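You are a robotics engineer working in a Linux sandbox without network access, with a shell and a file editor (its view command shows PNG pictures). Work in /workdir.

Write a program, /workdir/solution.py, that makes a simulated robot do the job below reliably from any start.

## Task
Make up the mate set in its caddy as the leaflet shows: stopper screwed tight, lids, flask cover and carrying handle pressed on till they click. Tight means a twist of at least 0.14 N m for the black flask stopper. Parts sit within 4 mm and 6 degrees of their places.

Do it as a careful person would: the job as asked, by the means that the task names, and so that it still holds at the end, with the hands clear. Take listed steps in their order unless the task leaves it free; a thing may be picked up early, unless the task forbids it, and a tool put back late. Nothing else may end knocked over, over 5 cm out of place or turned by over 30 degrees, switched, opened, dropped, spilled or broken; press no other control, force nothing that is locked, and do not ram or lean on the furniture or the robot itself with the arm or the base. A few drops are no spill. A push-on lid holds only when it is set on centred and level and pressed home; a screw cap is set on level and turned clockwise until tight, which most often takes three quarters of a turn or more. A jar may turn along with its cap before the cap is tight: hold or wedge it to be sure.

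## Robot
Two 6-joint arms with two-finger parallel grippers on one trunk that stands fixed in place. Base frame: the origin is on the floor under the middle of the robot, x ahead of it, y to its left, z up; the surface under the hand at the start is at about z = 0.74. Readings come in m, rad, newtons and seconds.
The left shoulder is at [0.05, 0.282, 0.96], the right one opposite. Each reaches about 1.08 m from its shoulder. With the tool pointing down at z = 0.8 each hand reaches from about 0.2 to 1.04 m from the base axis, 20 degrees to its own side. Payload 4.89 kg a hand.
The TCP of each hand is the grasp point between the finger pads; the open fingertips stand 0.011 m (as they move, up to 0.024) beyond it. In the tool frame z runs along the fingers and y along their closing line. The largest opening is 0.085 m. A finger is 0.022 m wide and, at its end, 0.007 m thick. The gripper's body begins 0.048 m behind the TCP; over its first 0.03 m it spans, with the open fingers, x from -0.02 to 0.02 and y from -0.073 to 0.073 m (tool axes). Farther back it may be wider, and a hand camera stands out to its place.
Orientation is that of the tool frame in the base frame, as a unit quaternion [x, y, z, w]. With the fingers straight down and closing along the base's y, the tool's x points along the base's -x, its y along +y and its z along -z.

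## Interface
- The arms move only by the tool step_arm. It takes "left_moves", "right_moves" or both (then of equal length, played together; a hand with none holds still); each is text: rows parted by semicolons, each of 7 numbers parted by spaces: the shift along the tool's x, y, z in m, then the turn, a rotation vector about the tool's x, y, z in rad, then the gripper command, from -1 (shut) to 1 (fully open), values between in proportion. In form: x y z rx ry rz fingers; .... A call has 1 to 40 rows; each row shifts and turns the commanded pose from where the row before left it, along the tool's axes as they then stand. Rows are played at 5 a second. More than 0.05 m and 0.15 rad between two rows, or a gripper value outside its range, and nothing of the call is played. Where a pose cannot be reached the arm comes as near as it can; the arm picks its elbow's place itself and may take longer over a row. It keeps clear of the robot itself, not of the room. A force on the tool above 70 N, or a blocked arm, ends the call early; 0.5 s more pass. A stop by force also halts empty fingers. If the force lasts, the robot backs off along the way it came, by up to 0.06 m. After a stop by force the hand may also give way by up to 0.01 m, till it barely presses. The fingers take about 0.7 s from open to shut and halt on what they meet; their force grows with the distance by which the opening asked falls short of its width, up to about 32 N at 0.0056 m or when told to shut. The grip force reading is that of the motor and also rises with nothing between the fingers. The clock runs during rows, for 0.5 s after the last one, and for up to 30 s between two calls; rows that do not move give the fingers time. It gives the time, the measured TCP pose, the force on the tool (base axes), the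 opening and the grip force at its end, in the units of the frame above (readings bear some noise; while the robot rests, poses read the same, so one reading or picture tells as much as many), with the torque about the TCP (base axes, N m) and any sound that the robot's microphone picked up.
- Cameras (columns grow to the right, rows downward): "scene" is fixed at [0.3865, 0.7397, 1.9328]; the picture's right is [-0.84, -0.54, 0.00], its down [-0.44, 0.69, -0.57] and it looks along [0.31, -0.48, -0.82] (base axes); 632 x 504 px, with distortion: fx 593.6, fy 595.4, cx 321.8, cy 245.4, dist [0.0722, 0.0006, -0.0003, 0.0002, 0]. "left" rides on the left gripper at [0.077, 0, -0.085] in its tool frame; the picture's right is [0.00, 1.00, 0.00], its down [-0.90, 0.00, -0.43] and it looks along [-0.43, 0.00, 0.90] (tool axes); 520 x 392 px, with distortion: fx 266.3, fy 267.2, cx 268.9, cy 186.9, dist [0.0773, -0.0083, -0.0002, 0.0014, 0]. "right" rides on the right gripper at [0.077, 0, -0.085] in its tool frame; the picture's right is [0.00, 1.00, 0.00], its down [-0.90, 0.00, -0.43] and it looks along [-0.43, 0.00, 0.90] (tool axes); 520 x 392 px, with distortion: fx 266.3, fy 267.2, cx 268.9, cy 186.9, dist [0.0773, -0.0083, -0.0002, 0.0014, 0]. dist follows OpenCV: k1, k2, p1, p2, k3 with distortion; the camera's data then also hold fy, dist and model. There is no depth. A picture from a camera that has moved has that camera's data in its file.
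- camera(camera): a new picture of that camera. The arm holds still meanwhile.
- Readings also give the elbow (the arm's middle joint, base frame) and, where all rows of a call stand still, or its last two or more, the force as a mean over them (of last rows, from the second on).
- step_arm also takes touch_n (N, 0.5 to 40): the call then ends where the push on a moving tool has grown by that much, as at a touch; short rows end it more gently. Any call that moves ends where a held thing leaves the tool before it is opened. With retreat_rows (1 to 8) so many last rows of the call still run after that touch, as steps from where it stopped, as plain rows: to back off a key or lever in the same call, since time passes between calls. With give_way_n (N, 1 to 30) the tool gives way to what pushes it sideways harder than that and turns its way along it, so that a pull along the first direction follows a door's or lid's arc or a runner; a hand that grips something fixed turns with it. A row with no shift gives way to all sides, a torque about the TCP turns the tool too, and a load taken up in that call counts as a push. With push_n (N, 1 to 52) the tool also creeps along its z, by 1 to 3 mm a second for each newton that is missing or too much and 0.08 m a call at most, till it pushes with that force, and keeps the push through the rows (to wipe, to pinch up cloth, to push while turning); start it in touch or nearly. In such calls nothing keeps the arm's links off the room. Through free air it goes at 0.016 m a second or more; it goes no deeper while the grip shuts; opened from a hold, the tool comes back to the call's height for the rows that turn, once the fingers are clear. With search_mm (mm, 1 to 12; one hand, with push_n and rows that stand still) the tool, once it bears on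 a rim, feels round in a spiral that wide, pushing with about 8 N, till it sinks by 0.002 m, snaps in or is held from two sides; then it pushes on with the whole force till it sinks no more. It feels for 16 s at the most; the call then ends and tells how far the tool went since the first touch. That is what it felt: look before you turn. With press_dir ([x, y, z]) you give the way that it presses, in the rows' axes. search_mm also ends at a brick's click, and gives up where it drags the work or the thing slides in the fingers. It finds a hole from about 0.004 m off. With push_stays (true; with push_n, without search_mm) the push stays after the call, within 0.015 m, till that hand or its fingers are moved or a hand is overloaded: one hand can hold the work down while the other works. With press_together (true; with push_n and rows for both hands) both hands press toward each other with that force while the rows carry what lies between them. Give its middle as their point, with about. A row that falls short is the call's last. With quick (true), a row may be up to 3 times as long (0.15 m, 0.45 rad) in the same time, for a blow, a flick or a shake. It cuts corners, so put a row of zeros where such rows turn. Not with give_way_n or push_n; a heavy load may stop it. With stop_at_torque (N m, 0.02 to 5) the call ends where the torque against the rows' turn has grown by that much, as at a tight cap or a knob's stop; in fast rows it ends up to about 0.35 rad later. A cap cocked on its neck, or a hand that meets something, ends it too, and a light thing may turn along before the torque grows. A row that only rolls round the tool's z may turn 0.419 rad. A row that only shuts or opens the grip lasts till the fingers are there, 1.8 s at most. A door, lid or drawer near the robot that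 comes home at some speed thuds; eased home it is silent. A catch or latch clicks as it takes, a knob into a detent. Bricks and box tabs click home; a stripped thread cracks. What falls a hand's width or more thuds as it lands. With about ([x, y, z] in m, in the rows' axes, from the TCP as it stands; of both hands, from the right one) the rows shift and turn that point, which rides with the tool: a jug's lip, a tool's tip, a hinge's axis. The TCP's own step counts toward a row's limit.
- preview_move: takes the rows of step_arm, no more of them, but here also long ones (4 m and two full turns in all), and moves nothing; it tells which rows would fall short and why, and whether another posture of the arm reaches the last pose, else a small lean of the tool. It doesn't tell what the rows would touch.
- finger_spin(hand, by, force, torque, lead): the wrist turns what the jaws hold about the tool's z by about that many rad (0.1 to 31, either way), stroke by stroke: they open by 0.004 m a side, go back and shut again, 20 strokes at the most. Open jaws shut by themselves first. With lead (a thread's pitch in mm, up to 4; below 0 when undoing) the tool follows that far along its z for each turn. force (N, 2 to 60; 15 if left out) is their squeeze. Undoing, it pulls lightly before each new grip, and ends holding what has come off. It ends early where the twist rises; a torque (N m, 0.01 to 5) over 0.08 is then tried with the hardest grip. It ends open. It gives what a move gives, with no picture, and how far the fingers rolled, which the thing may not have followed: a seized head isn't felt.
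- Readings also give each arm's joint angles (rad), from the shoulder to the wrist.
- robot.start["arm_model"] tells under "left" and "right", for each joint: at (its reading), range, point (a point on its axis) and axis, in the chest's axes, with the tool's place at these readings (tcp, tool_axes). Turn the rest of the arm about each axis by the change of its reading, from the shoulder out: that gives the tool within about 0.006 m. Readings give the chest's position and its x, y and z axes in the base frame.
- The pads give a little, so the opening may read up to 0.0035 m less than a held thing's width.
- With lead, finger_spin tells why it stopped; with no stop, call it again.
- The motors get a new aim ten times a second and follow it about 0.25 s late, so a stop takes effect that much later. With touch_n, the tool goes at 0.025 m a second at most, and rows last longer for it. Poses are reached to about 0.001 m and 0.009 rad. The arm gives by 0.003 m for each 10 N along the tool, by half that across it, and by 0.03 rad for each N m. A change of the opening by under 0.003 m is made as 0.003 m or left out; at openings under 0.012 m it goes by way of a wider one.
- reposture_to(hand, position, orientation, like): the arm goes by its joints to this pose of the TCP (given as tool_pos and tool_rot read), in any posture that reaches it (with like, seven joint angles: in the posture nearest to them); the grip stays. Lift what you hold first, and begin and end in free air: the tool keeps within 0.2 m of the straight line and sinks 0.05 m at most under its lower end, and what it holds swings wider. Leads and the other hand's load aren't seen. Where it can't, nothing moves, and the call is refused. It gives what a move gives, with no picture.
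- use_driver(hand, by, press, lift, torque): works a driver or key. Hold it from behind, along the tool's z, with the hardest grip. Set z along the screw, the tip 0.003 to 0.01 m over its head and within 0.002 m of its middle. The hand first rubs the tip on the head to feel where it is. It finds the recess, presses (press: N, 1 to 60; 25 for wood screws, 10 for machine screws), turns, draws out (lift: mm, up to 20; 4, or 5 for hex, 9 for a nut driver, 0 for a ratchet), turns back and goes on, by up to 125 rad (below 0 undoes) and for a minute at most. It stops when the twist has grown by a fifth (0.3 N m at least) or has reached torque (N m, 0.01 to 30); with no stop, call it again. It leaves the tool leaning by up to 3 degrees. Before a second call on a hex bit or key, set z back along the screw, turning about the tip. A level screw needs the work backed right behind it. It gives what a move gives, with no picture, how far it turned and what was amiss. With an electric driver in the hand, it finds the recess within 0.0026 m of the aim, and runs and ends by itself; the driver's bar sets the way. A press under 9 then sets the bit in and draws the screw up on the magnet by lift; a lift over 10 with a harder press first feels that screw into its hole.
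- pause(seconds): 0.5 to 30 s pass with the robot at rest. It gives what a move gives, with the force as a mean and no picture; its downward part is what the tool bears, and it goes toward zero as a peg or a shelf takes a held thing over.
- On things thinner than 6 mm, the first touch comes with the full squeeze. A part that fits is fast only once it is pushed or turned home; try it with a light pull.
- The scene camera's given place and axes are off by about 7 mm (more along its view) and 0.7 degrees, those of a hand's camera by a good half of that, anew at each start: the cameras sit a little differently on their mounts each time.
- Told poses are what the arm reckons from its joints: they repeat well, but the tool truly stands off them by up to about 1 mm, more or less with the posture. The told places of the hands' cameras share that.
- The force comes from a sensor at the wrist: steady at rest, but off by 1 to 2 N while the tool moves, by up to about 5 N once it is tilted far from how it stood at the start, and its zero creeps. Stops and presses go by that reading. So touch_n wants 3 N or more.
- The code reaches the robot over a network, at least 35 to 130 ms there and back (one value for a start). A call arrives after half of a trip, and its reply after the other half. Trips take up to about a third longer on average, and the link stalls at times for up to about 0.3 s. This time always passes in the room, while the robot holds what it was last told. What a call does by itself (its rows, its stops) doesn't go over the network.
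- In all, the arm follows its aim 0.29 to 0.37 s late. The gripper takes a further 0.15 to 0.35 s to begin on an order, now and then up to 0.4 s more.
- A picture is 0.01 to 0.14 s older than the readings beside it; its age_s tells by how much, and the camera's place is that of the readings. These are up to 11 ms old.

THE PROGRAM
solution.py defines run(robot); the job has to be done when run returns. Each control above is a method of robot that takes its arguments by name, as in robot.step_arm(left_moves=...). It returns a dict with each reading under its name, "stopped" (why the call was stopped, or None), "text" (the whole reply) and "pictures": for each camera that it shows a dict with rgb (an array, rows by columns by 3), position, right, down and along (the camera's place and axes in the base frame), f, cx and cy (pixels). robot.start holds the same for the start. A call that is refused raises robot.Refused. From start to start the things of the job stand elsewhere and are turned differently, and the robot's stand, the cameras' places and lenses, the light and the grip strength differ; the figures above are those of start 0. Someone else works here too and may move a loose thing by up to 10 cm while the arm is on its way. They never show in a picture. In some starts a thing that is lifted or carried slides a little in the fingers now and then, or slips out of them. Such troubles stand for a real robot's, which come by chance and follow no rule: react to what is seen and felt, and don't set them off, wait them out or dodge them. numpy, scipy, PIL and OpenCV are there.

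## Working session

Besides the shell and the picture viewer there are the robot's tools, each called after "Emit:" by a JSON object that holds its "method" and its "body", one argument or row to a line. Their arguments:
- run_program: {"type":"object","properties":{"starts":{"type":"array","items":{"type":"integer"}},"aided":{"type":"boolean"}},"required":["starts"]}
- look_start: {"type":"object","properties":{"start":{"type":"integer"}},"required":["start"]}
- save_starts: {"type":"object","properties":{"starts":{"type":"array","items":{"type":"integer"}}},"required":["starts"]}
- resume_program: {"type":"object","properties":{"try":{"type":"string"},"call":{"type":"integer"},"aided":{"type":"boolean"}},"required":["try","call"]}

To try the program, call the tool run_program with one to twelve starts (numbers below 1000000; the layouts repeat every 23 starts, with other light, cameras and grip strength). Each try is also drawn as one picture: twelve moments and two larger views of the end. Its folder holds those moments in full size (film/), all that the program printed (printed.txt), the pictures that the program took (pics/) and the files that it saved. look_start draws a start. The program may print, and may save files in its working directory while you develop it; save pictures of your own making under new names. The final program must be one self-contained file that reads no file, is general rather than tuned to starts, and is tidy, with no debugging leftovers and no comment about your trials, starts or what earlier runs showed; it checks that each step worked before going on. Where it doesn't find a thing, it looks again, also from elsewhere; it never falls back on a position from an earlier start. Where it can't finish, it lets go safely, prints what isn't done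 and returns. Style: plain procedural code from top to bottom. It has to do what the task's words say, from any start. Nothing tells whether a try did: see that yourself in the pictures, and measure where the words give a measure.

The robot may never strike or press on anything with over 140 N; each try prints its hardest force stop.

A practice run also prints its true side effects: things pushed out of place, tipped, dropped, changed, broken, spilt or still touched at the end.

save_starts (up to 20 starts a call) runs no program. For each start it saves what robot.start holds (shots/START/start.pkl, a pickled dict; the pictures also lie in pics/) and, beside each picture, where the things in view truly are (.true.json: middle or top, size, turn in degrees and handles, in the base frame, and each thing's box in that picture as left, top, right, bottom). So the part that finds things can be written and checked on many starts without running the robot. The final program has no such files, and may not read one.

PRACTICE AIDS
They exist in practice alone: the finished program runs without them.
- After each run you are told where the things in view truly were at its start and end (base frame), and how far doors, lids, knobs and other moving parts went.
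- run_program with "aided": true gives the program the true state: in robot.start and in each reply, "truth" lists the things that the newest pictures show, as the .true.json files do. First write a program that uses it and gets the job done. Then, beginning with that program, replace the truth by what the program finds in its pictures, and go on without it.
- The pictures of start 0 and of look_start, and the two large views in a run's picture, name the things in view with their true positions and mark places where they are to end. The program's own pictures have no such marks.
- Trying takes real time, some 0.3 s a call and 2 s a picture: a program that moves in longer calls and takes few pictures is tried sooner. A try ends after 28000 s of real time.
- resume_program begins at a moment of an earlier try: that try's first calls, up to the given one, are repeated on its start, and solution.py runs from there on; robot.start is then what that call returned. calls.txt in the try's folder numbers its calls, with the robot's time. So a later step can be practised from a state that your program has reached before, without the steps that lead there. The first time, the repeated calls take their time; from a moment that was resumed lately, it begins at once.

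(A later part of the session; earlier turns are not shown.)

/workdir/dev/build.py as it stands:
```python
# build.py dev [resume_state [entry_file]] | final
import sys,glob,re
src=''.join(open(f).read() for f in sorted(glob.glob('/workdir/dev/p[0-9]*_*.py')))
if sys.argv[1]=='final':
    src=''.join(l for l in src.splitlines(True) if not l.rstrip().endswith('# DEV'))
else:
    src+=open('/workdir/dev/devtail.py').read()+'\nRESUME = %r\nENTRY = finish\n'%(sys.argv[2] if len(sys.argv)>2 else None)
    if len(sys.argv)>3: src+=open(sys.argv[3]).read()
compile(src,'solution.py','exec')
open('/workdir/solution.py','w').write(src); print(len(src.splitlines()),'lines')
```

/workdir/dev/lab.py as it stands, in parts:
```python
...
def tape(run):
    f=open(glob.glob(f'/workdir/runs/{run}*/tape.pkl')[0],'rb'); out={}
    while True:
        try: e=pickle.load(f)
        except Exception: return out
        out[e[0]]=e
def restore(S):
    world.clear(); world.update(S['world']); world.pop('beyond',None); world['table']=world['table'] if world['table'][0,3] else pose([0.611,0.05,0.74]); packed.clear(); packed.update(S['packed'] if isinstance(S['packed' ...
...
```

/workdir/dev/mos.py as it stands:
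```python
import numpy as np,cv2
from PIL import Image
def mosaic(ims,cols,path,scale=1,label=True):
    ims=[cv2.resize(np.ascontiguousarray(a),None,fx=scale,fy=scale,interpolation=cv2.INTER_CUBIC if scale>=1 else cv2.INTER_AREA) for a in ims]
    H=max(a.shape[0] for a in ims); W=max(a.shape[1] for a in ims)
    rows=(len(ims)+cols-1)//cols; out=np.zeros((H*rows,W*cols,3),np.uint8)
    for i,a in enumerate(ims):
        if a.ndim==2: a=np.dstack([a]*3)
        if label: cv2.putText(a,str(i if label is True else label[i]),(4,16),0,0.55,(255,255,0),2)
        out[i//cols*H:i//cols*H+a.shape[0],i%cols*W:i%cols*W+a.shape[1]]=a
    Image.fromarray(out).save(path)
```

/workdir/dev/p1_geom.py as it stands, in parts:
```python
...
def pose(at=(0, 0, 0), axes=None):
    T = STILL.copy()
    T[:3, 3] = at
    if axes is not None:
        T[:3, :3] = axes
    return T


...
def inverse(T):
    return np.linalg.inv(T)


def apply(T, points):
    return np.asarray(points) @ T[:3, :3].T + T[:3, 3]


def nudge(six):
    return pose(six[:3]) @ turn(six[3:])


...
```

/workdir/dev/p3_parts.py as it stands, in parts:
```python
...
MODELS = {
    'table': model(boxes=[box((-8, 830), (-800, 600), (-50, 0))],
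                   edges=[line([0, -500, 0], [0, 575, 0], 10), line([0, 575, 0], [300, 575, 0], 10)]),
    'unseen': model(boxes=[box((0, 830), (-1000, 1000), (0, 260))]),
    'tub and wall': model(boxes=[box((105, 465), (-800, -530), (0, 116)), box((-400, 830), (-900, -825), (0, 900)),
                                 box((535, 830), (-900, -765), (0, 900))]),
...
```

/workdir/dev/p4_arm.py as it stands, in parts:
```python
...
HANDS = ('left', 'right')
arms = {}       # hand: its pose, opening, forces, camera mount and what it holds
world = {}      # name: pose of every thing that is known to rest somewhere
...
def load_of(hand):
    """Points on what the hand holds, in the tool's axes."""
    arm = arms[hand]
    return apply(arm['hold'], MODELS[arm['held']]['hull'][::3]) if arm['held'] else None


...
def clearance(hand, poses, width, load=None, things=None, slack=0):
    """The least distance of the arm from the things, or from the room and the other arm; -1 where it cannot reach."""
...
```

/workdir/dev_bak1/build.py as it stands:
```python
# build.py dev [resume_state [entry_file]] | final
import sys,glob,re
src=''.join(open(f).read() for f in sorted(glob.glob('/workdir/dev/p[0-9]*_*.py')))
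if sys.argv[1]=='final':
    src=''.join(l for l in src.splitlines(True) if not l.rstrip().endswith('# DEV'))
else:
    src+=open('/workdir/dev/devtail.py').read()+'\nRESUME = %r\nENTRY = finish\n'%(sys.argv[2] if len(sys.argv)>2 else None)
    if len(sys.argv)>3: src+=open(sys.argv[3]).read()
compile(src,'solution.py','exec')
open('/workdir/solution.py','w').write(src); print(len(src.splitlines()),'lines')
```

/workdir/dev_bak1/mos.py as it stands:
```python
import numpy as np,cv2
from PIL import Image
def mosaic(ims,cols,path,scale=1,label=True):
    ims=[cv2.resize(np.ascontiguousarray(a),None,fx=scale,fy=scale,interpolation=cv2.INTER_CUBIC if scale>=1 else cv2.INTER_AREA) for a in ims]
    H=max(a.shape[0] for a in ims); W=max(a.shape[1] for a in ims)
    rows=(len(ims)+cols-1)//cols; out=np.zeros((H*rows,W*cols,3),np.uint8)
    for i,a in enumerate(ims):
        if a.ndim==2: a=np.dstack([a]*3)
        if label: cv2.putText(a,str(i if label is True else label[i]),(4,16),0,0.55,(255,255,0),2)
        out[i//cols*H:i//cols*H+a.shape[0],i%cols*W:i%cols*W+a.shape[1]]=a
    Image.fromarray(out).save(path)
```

```bash
cd /workdir/dev; sed -n '/# -* the set and its surroundings/,/# -* moving/p' ../solution.py; grep -n "DEV" p9_job.py | head -40
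```

```text
# ---------------------------------------------------------------- the set and its surroundings

DIVIDERS = ('divider 1', 'divider 2', 'divider 3')
POURERS = ('pourer 1', 'pourer 2')
CAPS = ('red lid', 'green lid', 'cover')
SLENDER = ('straw', 'brush')
WIRY = ('straw', 'handle', 'bar')


def caddy_model():
    slots = (-68, 0, 68)
    walls = [box((-140.6, 140.6), (31 * s, 40 * s), (0, 46), 'brown') for s in BOTH]
    walls += [box((133 * s, 140.6 * s), (-40, 40), (0, 46), 'brown') for s in BOTH]
    tubes = [drum(3, 56, 10.6, 'dark', 'b', x=68 * s, y=-50) for s in BOTH]
    tubes += [drum(15, 46, 7.8, 'steel', 'b', x=147.8 * s) for s in BOTH]
    edges = [cage((-140.6, 140.6), (-39.8, 39.8), (0, 46)), frame((-133, 133), (-31, 31), 46)]
    edges += [ring([68 * s, -50, 56], 9.1) for s in BOTH] + [ring([147.8 * s, 0, 46], 5.6) for s in BOTH]
    edges += [line([x + 4.5 * k, 31.5 * s, 46], [x + 4.5 * k, 34.5 * s, 46], 1.5) for x in slots for k in BOTH for s in BOTH]
    return model(tubes, walls + [box((-133, 133), (-31, 31), (0, 8), 'brown')], edges, kind='caddy', size=0.04)


def left_board_model():
    stands = [drum(0, 38, 11.5, 'pine', 'b', x=110, y=y) for y in (20, 80)] + [drum(0, 16, 17.2, 'pine', 'b', x=-90)]
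    cleats = [box((x + 3.5 * s, x + 8.7 * s), (-89.5, -60.5), (0, 17), 'pine') for x in (10, 55, 100) for s in BOTH]
    return model(stands, [box((-139.6, 139.6), (-124.6, 124.6), (-11, 0), 'pine')] + cleats,
                 [frame((-139.6, 139.6), (-124.6, 124.6), 0)], kind='board', size=0.12)


def right_board_model():
    stands = [drum(0, 27, 8.8, 'pine', 'b', x=148 * s, y=-100) for s in BOTH]
    return model(stands, [box((-159.6, 159.6), (-119.7, 119.7), (-11, 0), 'pine')],
                 [frame((-159.6, 159.6), (-119.7, 119.7), 0)], kind='board', size=0.12)


def handle_model(sides):
    """The handle's bar, with a leg on each of those sides."""
    rods = [rod([148 * s, 0, 0], [148 * s, 0, 190.5], 3.9, 'steel', 'a') for s in sides]
    rods += [rod([148 * s, 0, 190.5], [134.5 * s, 0, 204], 3.9, 'steel') for s in sides]
    rods += [rod([134.5 * s, 0, 204], [50 * s, 0, 204], 3.9, 'steel') for s in BOTH]
    rods += [rod([46 * s, 0, 204], [50 * s, 0, 204], 7.3, 'brown', 'b') for s in BOTH]
    return model(rods + [rod([-46, 0, 204], [46, 0, 204], 9.9, 'brown')], kind='arch', size=0.01, colour='brown')


def tin_model(colour):
    return model([drum(0, 64.5, 27.6, colour, caps='a'), drum(64.5, 76, 25, 'steel', 'b')],
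                 edges=[ring([0, 0, 76], 22.7)], kind='round', size=0.027, colour=colour)


def cap_model(radius, height, top, colour):
    return model([drum(0, height - 1.5, radius, colour, 'a', bore=radius - 2.6), drum(height - 1.5, height, top, colour, 'b', 'b')],
                 kind='round', size=0.02, colour=colour)


MODELS = {
    'table': model(boxes=[box((-8, 830), (-800, 600), (-50, 0))],
                   edges=[line([0, -500, 0], [0, 575, 0], 10), line([0, 575, 0], [300, 575, 0], 10)]),
    'unseen': model(boxes=[box((0, 830), (-1000, 1000), (0, 260))]),
    'tub and wall': model(boxes=[box((105, 465), (-800, -530), (0, 116)), box((-400, 830), (-900, -825), (0, 900)),
                                 box((535, 830), (-900, -765), (0, 900))]),
    'chain': model(boxes=[box((535, 830), (545, 575), (0, 900))]),
    'leaflet': model(boxes=[box((0, 2), (-210, 210), (0, 305), 'white'), box((2, 40), (-208, 208), (25, 295), 'white')],
                     edges=[cage((0, 0.1), (-210, 210), (5.5, 305), 10)], kind='leaflet', size=0.1, colour='white'),
    'left board': dict(left_board_model(), colour='pine'),
    'right board': dict(right_board_model(), colour='pine'),
    'caddy': dict(caddy_model(), colour='brown'),
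    'flask': model([drum(0, 128, 27.6, 'blue', caps='a'), drum(128, 142, 24.2, 'steel', 'b')],
                   edges=[ring([0, 0, 142], 15.7)], kind='round', size=0.027, colour='blue'),
    'green tin': tin_model('green'),
    'red tin': tin_model('red'),
    'mate': model([drum(0, 66, 27.6, 'brown', 'a', 'a'), drum(66, 80, 28.2, 'steel')],
                  edges=[ring([0, 0, 80], 23.7)], kind='round', size=0.027, colour='brown'),
    'stopper': model([drum(0, 13.3, 12.9, 'black', 'a', 'a'), drum(13.3, 26.7, 19.9, 'black', caps='a'),
                      drum(26.7, 29, 18.4, 'black', 'b', 'b')], kind='round', size=0.014, colour='black'),
    'green lid': cap_model(28.4, 36, 28.3, 'green'),
    'red lid': cap_model(28.4, 36, 28.3, 'red'),
    'cover': cap_model(27.6, 40, 26.6, 'steel'),
    'straw': model([drum(0, 6, 4.5, 'steel', 'a'), drum(6, 37, 6.6, 'steel', 'b'), drum(37, 150, 3.3, 'steel', 'b'),
                    drum(96, 112, 4.5, 'steel')], kind='round', size=0.005, colour='steel'),
    'brush': model([drum(0, 40, 6.7, 'white'), drum(40, 66, 1.4, 'steel', ''), drum(66, 124.5, 5.9, 'yellow')],
                   kind='round', size=0.005, colour='yellow'),
    'handle': handle_model(BOTH),
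    'bar': handle_model(()),
}
MODELS.update(dict.fromkeys(DIVIDERS, model(
    boxes=[box((-3, 3), (-34.3, 34.3), (0, 66), 'brown')], edges=[cage((-3, 3), (-34.3, 34.3), (0, 66))],
    kind='plate', size=0.01, colour='brown')))
MODELS.update(dict.fromkeys(POURERS, model(
    [drum(0, 8, 20.2, 'white', 'a', bore=17.3), drum(8, 10.3, 24.4, 'white', 'b', 'b'), drum(10.3, 26, 8.8, 'white', 'b')],
    edges=[ring([0, 0, 8], 5.7), ring([0, 0, 26.3], 5.7)], kind='round', size=0.014, colour='white')))


# ---------------------------------------------------------------- the arms: what they reach and what they would touch

UPPER_ARM, FOREARM, SIDESTEP, WRIST, HAND = 0.425, 0.392, 0.134, 0.1, 0.242
LOWEST = np.array([-2.9, -1.6, 0.22, -1.1, 0.45, -2.92])
HIGHEST = np.array([2.9, 1.9, 2.7, 4.7, 2.7, 2.92])
WIDEST = 0.085
CAMERA = pose([0.077, 0, -0.085]) @ turn(-Y * 0.445) @ turn(Z * np.pi / 2)
HANDS = ('left', 'right')

arms = {}       # hand: its pose, opening, forces, camera mount and what it holds
world = {}      # name: pose of every thing that is known to rest somewhere
lost = {}       # name: where a part was when it slipped or went missing
wary = set()    # the hands that have been held up on their way during the present step


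def other(hand):
    return HANDS[hand == 'left']


def dot(a, b):
    return (a * b).sum(-1)


def facing(at, yaw, lean=0.0):
    """The tool pose with the fingers down, leaning the way that the camera looks."""
    return pose(at) @ turn(Z * yaw) @ turn(Y * (np.pi - lean))


def arm_plane(bearing):
    ahead = np.stack([np.cos(bearing), np.sin(bearing), np.zeros_like(bearing)], -1)
    return ahead, np.cross(Z, ahead)


def joints(hand, poses):
    """The joint angles for a stack of tool poses."""
    side, along = arms[hand]['side'], poses[..., :3, 2]
    wrist = poses[..., :3, 3] - along * HAND - arms[hand]['base']
    out = np.maximum(np.hypot(wrist[..., 0], wrist[..., 1]), SIDESTEP)
    bearing = np.arctan2(wrist[..., 1], wrist[..., 0]) + side * np.arcsin(SIDESTEP / out)
    ahead, left = arm_plane(bearing)
    link = np.cross(along, left)
    link /= np.linalg.norm(link, axis=-1, keepdims=True) + 1e-12
    u, v = dot(wrist - link * WRIST, ahead), (wrist - link * WRIST)[..., 2]
    elbow = np.arccos(np.clip((u * u + v * v - UPPER_ARM ** 2 - FOREARM ** 2) / (2 * UPPER_ARM * FOREARM), -1, 1))
    shoulder = np.arctan2(u, v) - np.arctan2(FOREARM * np.sin(elbow), UPPER_ARM + FOREARM * np.cos(elbow))
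    pitch = shoulder + elbow + np.arctan2(link[..., 2], dot(link, ahead))
    yaw = np.arccos(np.clip(-side * dot(along, left), -1, 1))
    roll = -side * np.arctan2(dot(poses[..., :3, 1], link), -dot(poses[..., :3, 0], link))
    return np.stack([-side * bearing, shoulder, elbow, pitch, yaw, roll], -1)


def reaches(hand, poses, slack=0):
    """Whether the arm takes those poses within its joints' ranges, with its wrist clear of the robot's body."""
    q = joints(hand, poses)
    out = UPPER_ARM * np.sin(q[..., 1]) + FOREARM * np.sin(q[..., 1] + q[..., 2])
    folded = (q[..., 4] > 2.5 + slack) & (q[..., 3] > 1.8)
    return ((q > LOWEST - slack) & (q < HIGHEST + slack)).all(-1) & (out > 0.215 - 0.1 * slack) & ~folded


def skeleton(hand, q):
    """For a stack of joint angles: the corners of the arm from the shoulder to the wrist, and the tool poses."""
    side, base = arms[hand]['side'], arms[hand]['base']
    ahead, left = arm_plane(-side * q[:, 0])
    shoulder, elbow, pitch, yaw, roll = (q[:, k, None] for k in range(1, 6))
    inward = -side * left * SIDESTEP
    bend = base + UPPER_ARM * (np.sin(shoulder) * ahead + np.cos(shoulder) * Z)
    end = bend + FOREARM * (np.sin(shoulder + elbow) * ahead + np.cos(shoulder + elbow) * Z)
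    link = np.cos(pitch - shoulder - elbow) * ahead + np.sin(pitch - shoulder - elbow) * Z
    wrist = end + inward + link * WRIST
    along = np.sin(yaw) * np.cross(left, link) - side * np.cos(yaw) * left
    x = -np.cos(roll) * link + side * np.sin(roll) * np.cross(along, link)
    poses = np.tile(np.eye(4), (len(q), 1, 1))
    poses[:, :3] = np.stack([x, np.cross(along, x), along, wrist + along * HAND], -1)
    corners = [base + inward, bend + inward, bend, end, end + inward * 0.05, end + inward - link * 0.025, wrist,
               wrist - along * 0.025, wrist + along * 0.09]
    return np.stack(corners, 1), poses


def fingertip(width):
    """How far the fingertips stand beyond the TCP."""
    return np.sqrt(0.0575 ** 2 - (width / 2 - 0.0057) ** 2) - 0.033


def gripper_balls(width):
    """Balls (x, y, z, radius) that cover the gripper and its camera."""
    tip, half = fingertip(width) / MM, width / 2 / MM
    finger = [(x, half + 3.5, tip - z, 3.5) for x in (-7.5, -2.5, 2.5, 7.5) for z in (3.5, 9, 15)]
    finger += [(x, half + y, tip, 0) for x in (-11, 11) for y in (0, 7)]
    finger += [(x, half + 7, tip - z, 7) for x in (-6, 6) for z in (16, 24, 32, 40)]
    for x in (-9, 9):
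        finger += [(x, half + y, tip - 49, 12) for y in (9, 20)]
        finger += [(x, 13 + (half - 5.5) * k, -77 + (tip + 33) * k, 11) for k in (0.3, 0.65)]
        finger += [(x, 62 + (half - 37) * k, -88 + (tip + 37) * k, 14) for k in (0, 0.35, 0.7)]
    finger += [(x, 24, -84, 21) for x in (-12, 12)]
    finger += [(-45, 7, -z, 15.5) for z in (93, 113)]
    body = [(0, 0, -z, 43) for z in (106, 125, 145)] + [(83, 0, -97, 26), (52, 0, -118, 20)]
    return np.vstack([finger, np.array(finger) * [1, -1, 1, 1], body]) * MM


def arm_balls(hand, poses, width, load):
    """Middles (pose, ball, 3) and radii of the balls that cover an arm, its gripper and the points of its load."""
    corners = skeleton(hand, joints(hand, poses))[0]
    links = [corners[:, k, None] + (corners[:, k + 1] - corners[:, k])[:, None] * np.linspace(0, 1, count)[:, None]
             for k, count in enumerate((8, 3, 13, 1, 6, 5, 1, 5))]
    balls = gripper_balls(width)
    if load is not None:
        balls = np.vstack([balls, np.c_[load, np.zeros(len(load))]])
    middles = np.concatenate(links + [balls[:, :3] @ poses[:, :3, :3].transpose(0, 2, 1) + poses[:, None, :3, 3]], 1)
    return middles, np.r_[np.full(11, 0.07), np.full(14, 0.065), np.full(17, 0.042), balls[:, 3]]


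def load_of(hand):
    """Points on what the hand holds, in the tool's axes."""
    arm = arms[hand]
    return apply(arm['hold'], MODELS[arm['held']]['hull'][::3]) if arm['held'] else None


def gap_to_things(middles, radii, things):
    """The least distance, up to 0.04 m, of each set of balls from the things (name: pose)."""
    points, sizes = middles.reshape(-1, 3), np.tile(radii, len(middles))
    gaps = np.full(len(points), 0.04)
    for name, T in things.items():
        m = MODELS[name]
        low, high = apply(T, m['hull']).min(0) - 0.04, apply(T, m['hull']).max(0) + 0.04
        near = np.flatnonzero((points[:, 2] - sizes < high[2]) & (points[:, 1] + sizes > low[1]))
        near = near[((points[near] + sizes[near, None] > low) & (points[near] - sizes[near, None] < high)).all(1)]
        if len(near):
            gaps[near] = np.minimum(gaps[near], distance(m, apply(inverse(T), points[near])) - sizes[near])
    return gaps.reshape(len(middles), -1).min(1)


def gap_to_arm(middles, radii, hand, at, width):
    """The least distance, up to 0.06 m, of each set of balls from an arm whose tool stands at that pose.

    The upper arms are given a wider berth.
    """
    gaps = np.full(len(middles), 0.06)
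    theirs, sizes = arm_balls(hand, at[None], width, load_of(hand))
    radii, sizes = (values + 0.025 * (values >= 0.07) for values in (radii, sizes))
    for middle, size in zip(theirs[0], sizes):
        if size > 0.006 and np.abs(middles[..., 1] - middle[1]).min() < 0.2:
            gaps = np.minimum(gaps, (np.linalg.norm(middles - middle, axis=2) - radii - size).min(1))
    return gaps


def clearance(hand, poses, width, load=None, things=None, slack=0):
    """The least distance of the arm from the things, or from the room and the other arm; -1 where it cannot reach."""
    gaps = np.full(len(poses), -1.0)
    within = np.flatnonzero(reaches(hand, poses, slack))
    if len(within):
        middles, radii = arm_balls(hand, poses[within], width, load)
        gaps[within] = gap_to_things(middles, radii, world if things is None else things)
        if things is None:
            partner = arms[other(hand)]
            apart = gap_to_arm(middles, radii, other(hand), partner['at'], partner['width'])
            gaps[within] = np.minimum(gaps[within], apart - 0.01)
    return gaps


# ---------------------------------------------------------------- moving
23:    log('ground', bool(touched), (difference(start, arm['at'])[2] - advance) * 1000)  # DEV
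40:        log('width', arm['width'] * 1000, width * 1000)  # DEV
51:    dev_plan(plan)  # DEV
56:    log('grip off', off * 1000)  # DEV
58:    dev_arm_drop(name)  # DEV
98:    log('down', above(hand, goal) * 1000)  # DEV
108:    log('rake', name, way, hand, start if start is None else start[:3, 2:].T * 1000)  # DEV
158:        log('touch', (x, y), height * 1000, difference(seat, arm['at'] @ arm['hold']) * 1000)  # DEV
176:    watched = watched or DEV.get('watch')  # DEV
195:    dev_truth_host(host)  # DEV
212:            log('pressed', force, above(hand, seat) * 1000)  # DEV
225:        log('off centre', shift[:2] * 1000)  # DEV
256:    log('pressed from above', height * 1000)  # DEV
279:                log('twist', arm['twist'] * 100)  # DEV
296:    log('screw', helper, tool[:3, 3] * 1000, tool[:3, 2] * 100, len(stroke))  # DEV
306:        dev_truth_host('flask')  # DEV
316:        look(robot, worker)  # DEV
317:        dev_twist()  # DEV
440:    dev_truth(name)  # DEV
467:            dev_checkpoint(name)  # DEV
480:            log('TROUBLE', trouble)  # DEV
482:            dev_give_up(name, mishaps[name], trouble)  # DEV
```

```bash
cd /workdir/dev; cat > x90.py <<'EOF'
# carry paths in earlier tapes: how near the table's edges, how high, and where slips came
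exec(open('/workdir/dev/lab.py').read())
rows=[]
for d in sorted(sum([glob.glob('/workdir/runs/%s_*'%r) for r in sys.argv[1:]],[])):
    tp=tape(d.split('/')[-1]); S=None; last={}
    ks=sorted(tp)
    for k in ks:
        _,name,kw,r,st=tp[k]
        if st: S=st; held={h:(S['arms'][h]['held'],S['arms'][h]['hold']) for h in S['arms']}
        if name=='step_arm':
            h='left' if 'left_moves' in kw else 'right'
            R=np.array([[float(v) for v in x.split()] for x in kw[h+'_moves'].split(';')])
            if S and h in last and R[0,6]<=-1 and last[h][1]>0.004 and len(kw)==1 and np.abs(R[:,:6]).max()>0:
                T=last[h][0]; P=[T[:3,3]]
                for row in R: T=T@nudge(row[:6]); P.append(T[:3,3])
                P=np.array(P); tab=S['world']['table']; L=apply(inverse(tab),P)
                slip='left the tool' in str(r['stopped'])
                at=apply(inverse(tab),np.array(r[h+'_tool_pos']))
                rows.append((d[-12:],k,held[h][0],len(R),L[:,0].min(),0.6-L[:,1].max(),L[:,2].max(),slip,at,np.mean(np.minimum(L[:,0],0.6-L[:,1])<0.03),np.mean(L[:,2]>0.2)))
        for h in HANDS:
            if h+'_tool_pos' in r: last[h]=(pose(r[h+'_tool_pos'],Rotation.from_quat(r[h+'_tool_rot']).as_matrix()),r[h+'_gripper_width'])
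pickle.dump(rows,open('/tmp/carry.pkl','wb'))
print(len(rows),'carries; rows',sum(r[3] for r in rows),'near edge rows',sum(r[3]*r[9] for r in rows),'high rows',sum(r[3]*r[10] for r in rows))
for r in rows:
    if r[7]: print('SLIP',r[0],r[1],r[2],r[3],r[8]*1000)
for r in rows:
    if min(r[4],r[5])<0.01: print('EDGE',r[0],r[1],r[2],r[3],'%.0f %.0f h%.0f'%(r[4]*1000,r[5]*1000,r[6]*1000))
EOF
export OMP_NUM_THREADS=1 OPENBLAS_NUM_THREADS=1; time python x90.py 029 030 032 034 036 038 > /tmp/x90.txt; head -1 /tmp/x90.txt; grep SLIP /tmp/x90.txt; grep -c EDGE /tmp/x90.txt; grep EDGE /tmp/x90.txt | head -70
```

```text
4971 carries; rows 38161 near edge rows 163.8555945664351 high rows 12843.079212781553
SLIP 029_start116 405 red lid 35 [  75.4 -186.3  240.2]
SLIP 029_start120 400 cover 29 [162.8 191.3 222. ]
SLIP 030_start123 75 divider 2 25 [240.1 141.5 158. ]
SLIP 030_start123 222 None 3 [131.8 221.3 144.3]
SLIP 030_start124 55 divider 1 26 [133.8 -96.  168.9]
SLIP 030_start125 193 red tin 34 [ 350.7 -101.2  195.1]
SLIP 030_start129 129 None 3 [ 331.  -161.1  127.7]
SLIP 030_start129 253 None 4 [259.3 409.7 187.9]
SLIP 030_start130 377 cover 31 [159.7 276.7 229.5]
SLIP 032_start132 55 divider 1 25 [200.3 173.5 167.2]
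SLIP 032_start135 151 red tin 18 [267.9  48.9 112.9]
SLIP 032_start137 116 green tin 19 [147.1 -46.6 163. ]
SLIP 032_start137 215 None 4 [108.7 255.2 143.5]
SLIP 032_start137 292 None 4 [103.3 570.   90. ]
SLIP 032_start137 585 cover 24 [149.8 222.7 141.5]
SLIP 032_start137 703 brush 19 [122.   80.9 217.1]
SLIP 034_start156 427 straw 19 [265.2  55.4 218.5]
SLIP 034_start156 1098 None 4 [ 133.8 -302.4   96.4]
SLIP 034_start156 1173 None 3 [ 207.7 -316.8   98.1]
SLIP 034_start156 1546 None 4 [ 240.2 -259.3   97.6]
SLIP 034_start163 76 None 3 [219.1 236.  141.3]
SLIP 034_start166 356 red lid 18 [ 166.5 -215.7  119. ]
SLIP 034_start171 192 None 4 [238.7 -97.7 122.7]
SLIP 034_start171 402 pourer 1 30 [ 268.  -129.7  174.1]
SLIP 036_start172 173 green tin 30 [ 178.7 -315.8  191.9]
SLIP 036_start172 603 handle 40 [186.2 262.9 104.1]
SLIP 036_start187 215 mate 22 [144.3 182.8 155.1]
SLIP 036_start188 77 divider 1 23 [ 113.2 -131.5  167.4]
SLIP 036_start190 134 None 4 [ 412.5 -280.9  135.1]
SLIP 036_start191 411 stopper 12 [ 110.2 -594.1  357.7]
SLIP 036_start192 138 green tin 40 [ 307.1 -111.1  133.4]
SLIP 036_start192 685 pourer 2 40 [ 186.3 -335.1  295.5]
SLIP 036_start192 735 pourer 2 19 [ 169.8 -150.   168.5]
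SLIP 038_start174 183 mate 21 [ 91.8  84.8 182. ]
7
EDGE 029_start116 448 None 4 3 713 h93
EDGE 029_start116 450 red lid 33 3 713 h134
EDGE 030_start125 350 None 4 7 261 h85
EDGE 030_start125 352 stopper 40 7 261 h235
EDGE 034_start171 331 None 4 6 260 h85
EDGE 034_start171 333 stopper 40 7 259 h235
EDGE 038_start182 221 None 4 10 230 h91
real	0m9.686s
user	0m6.986s
sys	0m1.998s
```

```bash
cd /workdir/dev; python build.py dev; cat >> ../solution.py <<'EOF'


def dev_give_up(name, count, trouble):
    if 'slipped' in str(trouble):
        raise RuntimeError('stop here')
EOF
```

```text
2373 lines
```

Emit:
{"method": "run_program", "body": {
  "starts": [236]
}}

```text
start 236: the program ran to its end; ended at 1237 s after 531 calls; force stops 0; side effects: none; picture: runs/040_start236/film.png
truly, at the start (base frame, m): mate caddy middle [0.774, -0.161, 0.768], turned 9.0 degrees; caddy divider middle [0.829, 0.187, 0.784], turned -1.0 degrees; caddy divider middle [0.874, 0.186, 0.784], turned -1.0 degrees; caddy divider middle [0.919, 0.185, 0.784], turned -1.0 degrees; slim blue flask middle [0.785, 0.365, 0.822], turned 168.0 degrees; small wooden mate middle [0.736, 0.168, 0.791], turned 49.0 degrees; steel mate straw middle [0.931, 0.28, 0.826], turned -91.0 degrees; straw brush middle [0.932, 0.34, 0.813], turned -91.0 degrees; green yerba tin middle [1.02, -0.339, 0.783], turned -86.0 degrees; white pourer middle [0.863, -0.303, 0.764], turned 93.0 degrees; red sugar tin middle [0.997, -0.175, 0.778], turned 152.0 degrees; white pourer middle [0.825, -0.39, 0.764], turned -90.0 degrees; black flask stopper middle [0.915, 0.435, 0.754], turned 77.0 degrees; steel flask cover middle [0.673, 0.34, 0.769], turned -166.0 degrees; green tin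 lid middle [0.695, -0.299, 0.769], turned -92.0 degrees; red tin lid middle [0.695, -0.39, 0.769], turned -101.0 degrees
truly, at the end (base frame, m): mate caddy middle [0.751, -0.043, 0.768], turned 73.0 degrees; caddy divider middle [0.722, -0.106, 0.781], turned -107.0 degrees; caddy divider middle [0.742, -0.04, 0.781], turned -107.0 degrees; caddy divider middle [0.761, 0.025, 0.781], turned -107.0 degrees; slim blue flask middle [0.713, -0.137, 0.819], turned 127.0 degrees; small wooden mate middle [0.771, 0.058, 0.788], turned -38.0 degrees; steel mate straw middle [0.769, -0.12, 0.821], turned -34.0 degrees; straw brush middle [0.808, 0.011, 0.808], turned -98.0 degrees; green yerba tin middle [0.733, -0.071, 0.786], turned 141.0 degrees; red sugar tin middle [0.752, -0.007, 0.786], turned 10.0 degrees; steel flask cover middle [0.713, -0.137, 0.894], turned -177.0 degrees; green tin lid middle [0.733, -0.071, 0.831], turned 165.0 degrees; red tin lid middle [0.752, -0.007, 0.831], turned 28.0 degrees; carrying handle middle [0.741, -0.04, 0.864], turned 73.0 degrees
The set is made up.
t 1237 cpu 96 packed 16 troubles 0
```

```bash
cd /workdir/dev; cp ../backup/final_1.py ../solution.py; grep -n "==== stopper" -A45 ../runs/040_start236/log.txt | cut -c1-190; cat ../runs/039_start236/pics/262_left.json | cut -c1-160; echo; awk '$1>=218 && $1<=236' ../runs/040_start236/calls.txt | tr '\n' ';'
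```

```text
234:==== stopper call 214 t 497
235-#217 pic left
236-#219 pic left
237-#221 pic left
238-  inspect stopper [0. 0. 0.] [0. 0. 0.] n206 e62 w62 c94
239-     rest stopper [915.6 434.1 754.5] 
240-plan stopper left pitch 115 lean 65/29 roll 47/154 open 64/64 room 4.0/3.3 to [846.1 285.7 770.8]
241-#224 pic left
242-  near stopper [ 0.2  0.7 -0. ] [ 0. -0. -0.] n71 e63 w57 c91
243-#226 t537 step l {'touch_n': 6} F [-0.5  0.8  0. ] M [-5. -3.  4.] w64.0 
244-#227 pic left
245-  near stopper [-0.1 -0.3 -0. ] [0.  0.  0.1] n140 e61 w56 c95
246-width 39.5 40.0
247-grip off [-0.  -0.3 -0.6 -2.9  3.2  0.8]
248-#230 pic left
249-  load0 stopper [0.3 0.  0.3] [-0.  0. -0.] n59 e63 w55 c92
250-#232 pic left
251-  load0 stopper [0.3 0.  0.4] [-0.  0. -0.] n58 e68 w57 c65
252-#234 t554 step l {'touch_n': 5} F [ 0.7 -1.1  1.2] M [12.  7.  1.] w39.5 stop 10: touch
253-down 0.7
254-#237 pic left
255-  near stopper [1.1 2.1 0. ] [0.3 0.3 1.3] n74 e75 w69 c62
256-#240 pic left
257-#242 pic left
258-#244 pic left
259-  inspect stopper [0. 0. 0.] [0. 0. 0.] n214 e64 w58 c62
260-     rest stopper [836.5 296.8 770.8] 
261-plan stopper left pitch 25 lean 65/25 roll 148/-0 open 64/64 room 7.4/4.4 to [ 712.2 -138.5  882.7]
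262-#248 pic left
263-  near stopper [-0.2  0.1 -0.1] [-0.3 -0.4  0.1] n78 e66 w60 c64
264-#250 t601 step l {'touch_n': 6} F [-0.4  1.8 -0.5] M [-15.  -7. -19.] w64.4 
265-#251 pic left
266-  near stopper [-0.1  0.1 -0.1] [-0.3 -0.3  0. ] n157 e63 w56 c64
267-width 39.5 40.0
268-grip off [ 0.1 -0.2 -0.1  1.1  1.7  0.5]
269-#254 pic left
270-  load0 stopper [0.  0.  0.1] [ 0.  0. -0.] n66 e56 w54 c66
271-#257 pic left
272-  load0 stopper [0.1 0.1 0.1] [-0.  0. -0.] n66 e57 w51 c81
273-  near caddy [-0.3  0.1 -0. ] [-0.   0.   0.1] n80 e74 w70 c68
274-  near flask [-0.2 -0.   0.3] [ 0.   0.  -0.2] n146 e68 w60 c75
275-#260 pic left
276-  load0 stopper [0.  0.  0.1] [-0.  0. -0.] n66 e55 w49 c81
277-#262 t623 step l {'touch_n': 5} F [0.6 0.5 0.8] M [-7. -3. -3.] w39.5 stop 7: touch
278-touch (0, 0) 0.6 [-0.1  0.2  0.6  0.7  1.2  5.6]
279-screw right [ 711.9 -138.5  841.2] [ 71.8  67.5 -17. ] 15
{"position": [0.9107, 0.4945, 0.9294], "right": [-0.9969, -0.0782, -0.0048], "down": [-0.0573, 0.7699, -0.6356], "along": [0.0533, -0.6334, -0.772], "f": 266.3,

218 510.5 s step_arm;219 510.6 s camera;220 519.1 s step_arm;221 519.2 s camera;222 525.6 s step_arm;223 532.6 s step_arm;224 532.7 s camera;225 533.7 s step_arm;226 536.9 s step_arm;227 537.0 s camera;228 539.3 s step_arm;229 540.7 s step_arm;230 540.8 s camera;231 550.5 s step_arm;232 550.6 s camera;233 551.7 s step_arm;234 554.4 s step_arm;235 556.1 s step_arm;236 557.7 s step_arm;
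```

```bash
cd /workdir/dev; cat > x91.py <<'EOF'
exec(open('/workdir/dev/lab.py').read())
tp=tape('040_start236'); restore(tp[232][4]); h='left'
r=tp[229][3]; T=pose(r[h+'_tool_pos'],Rotation.from_quat(r[h+'_tool_rot']).as_matrix())
R=np.array([[float(v) for v in x.split()] for x in tp[231][2][h+'_moves'].split(';')])
print(world['table'][:3,3]*1000, len(R), tp[231][3]['t']-tp[229][3]['t'])
for i,row in enumerate(R):
    T=T@nudge(row[:6]); c=apply(T@arms[h]['hold'],MODELS['stopper']['centre'])
    print(i,c*1000,'axis',(T@arms[h]['hold'])[:3,2]*100,'clear %.0f'%(clearance(h,T[None],0.04,load_of(h))[0]*1000), 'step %.0f'%(np.linalg.norm(row[:3])*1000))
EOF
export OMP_NUM_THREADS=1 OPENBLAS_NUM_THREADS=1; python x91.py; cat ../runs/039_start236/pics/269_left.json | cut -c1-100;  awk '$1>=224 && $1<=233' ../runs/039_start236/calls.txt | tr '\n' ';'
```

```text
[610.9 -57.5 740. ] 35 9.799999999999955
0 [915.6 435.  842.7] axis [  -0.1    0.2 -100. ] clear 40 step 28
1 [915.6 435.1 870.9] axis [  -0.1    0.2 -100. ] clear 40 step 28
2 [915.6 435.1 899. ] axis [  -0.1    0.2 -100. ] clear 40 step 28
3 [915.6 435.2 927.1] axis [  -0.1    0.2 -100. ] clear 40 step 28
4 [915.6 435.2 927.1] axis [  -0.1    0.2 -100. ] clear 40 step 0
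5 [915.6 435.2 927.1] axis [  -0.1    0.2 -100. ] clear 40 step 0
6 [905.6 419.2 919.4] axis [ -8.    5.6 -99.5] clear 40 step 20
7 [895.6 404.8 912. ] axis [-15.4  11.7 -98.1] clear 40 step 19
8 [886.  392.  904.9] axis [-22.2  18.3 -95.8] clear 40 step 17
9 [876.7 380.8 898.3] axis [-28.3  25.1 -92.6] clear 40 step 16
10 [867.9 370.9 892.2] axis [-33.8  32.1 -88.5] clear 38 step 14
11 [859.8 362.3 886.6] axis [-38.6  39.  -83.6] clear 39 step 13
12 [852.3 354.9 881.7] axis [-42.8  45.6 -78.1] clear 37 step 12
13 [845.6 348.6 877.6] axis [-46.4  51.8 -71.9] clear 33 step 10
14 [839.7 343.2 874.2] axis [-49.5  57.4 -65.3] clear 31 step 9
15 [834.7 338.5 871.7] axis [-52.1  62.3 -58.3] clear 30 step 8
16 [830.5 334.5 870.1] axis [-54.5  66.5 -51.1] clear 29 step 7
17 [827.2 331.1 869.4] axis [-56.5  69.9 -43.8] clear 29 step 6
18 [824.8 328.  869.7] axis [-58.4  72.4 -36.7] clear 31 step 5
19 [823.3 325.1 871.1] axis [-60.2  74.  -29.8] clear 34 step 5
20 [822.5 322.4 873.5] axis [-62.   74.9 -23.4] clear 38 step 5
21 [822.6 319.6 877. ] axis [-63.9  74.9 -17.5] clear 40 step 5
22 [823.3 316.7 881.6] axis [-65.8  74.3 -12.3] clear 40 step 6
23 [824.6 313.5 887.3] axis [-67.8  73.1  -7.9] clear 40 step 7
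24 [826.5 310.  894.2] axis [-69.9  71.4  -4.4] clear 40 step 8
25 [828.9 305.9 902.2] axis [-72.1  69.3  -1.9] clear 40 step 9
26 [831.6 301.4 911.3] axis [-74.3  67.   -0.4] clear 40 step 11
27 [834.5 296.2 921.6] axis [-76.4  64.5  -0. ] clear 40 step 12
28 [834.5 296.2 921.6] axis [-76.4  64.5  -0. ] clear 40 step 0
29 [834.5 296.2 921.6] axis [-76.4  64.5  -0. ] clear 40 step 0
30 [834.5 296.1 891.6] axis [-76.4  64.5  -0. ] clear 40 step 30
31 [834.5 296.1 861.6] axis [-76.4  64.5  -0. ] clear 39 step 30
32 [834.4 296.  831.6] axis [-76.4  64.5  -0. ] clear 27 step 30
33 [834.4 295.9 801.6] axis [-76.4  64.5  -0. ] clear 16 step 30
34 [834.4 295.9 801.6] axis [-76.4  64.5  -0. ] clear 16 step 0
{"position": [0.6433, 0.3909, 1.1749], "right": [0.0003, 1.0, -0.004], "down": [0.9024, 0.0015, 0.43
224 524.2 s step_arm;225 525.8 s step_arm;226 525.9 s camera;227 531.4 s step_arm;228 532.6 s step_arm;229 534.0 s step_arm;230 534.9 s step_arm;231 538.5 s step_arm;232 538.6 s camera;233 541.4 s step_arm;
```

```bash
cd /workdir; cmp solution.py backup/final_1.py && echo same
```

```text
same
```

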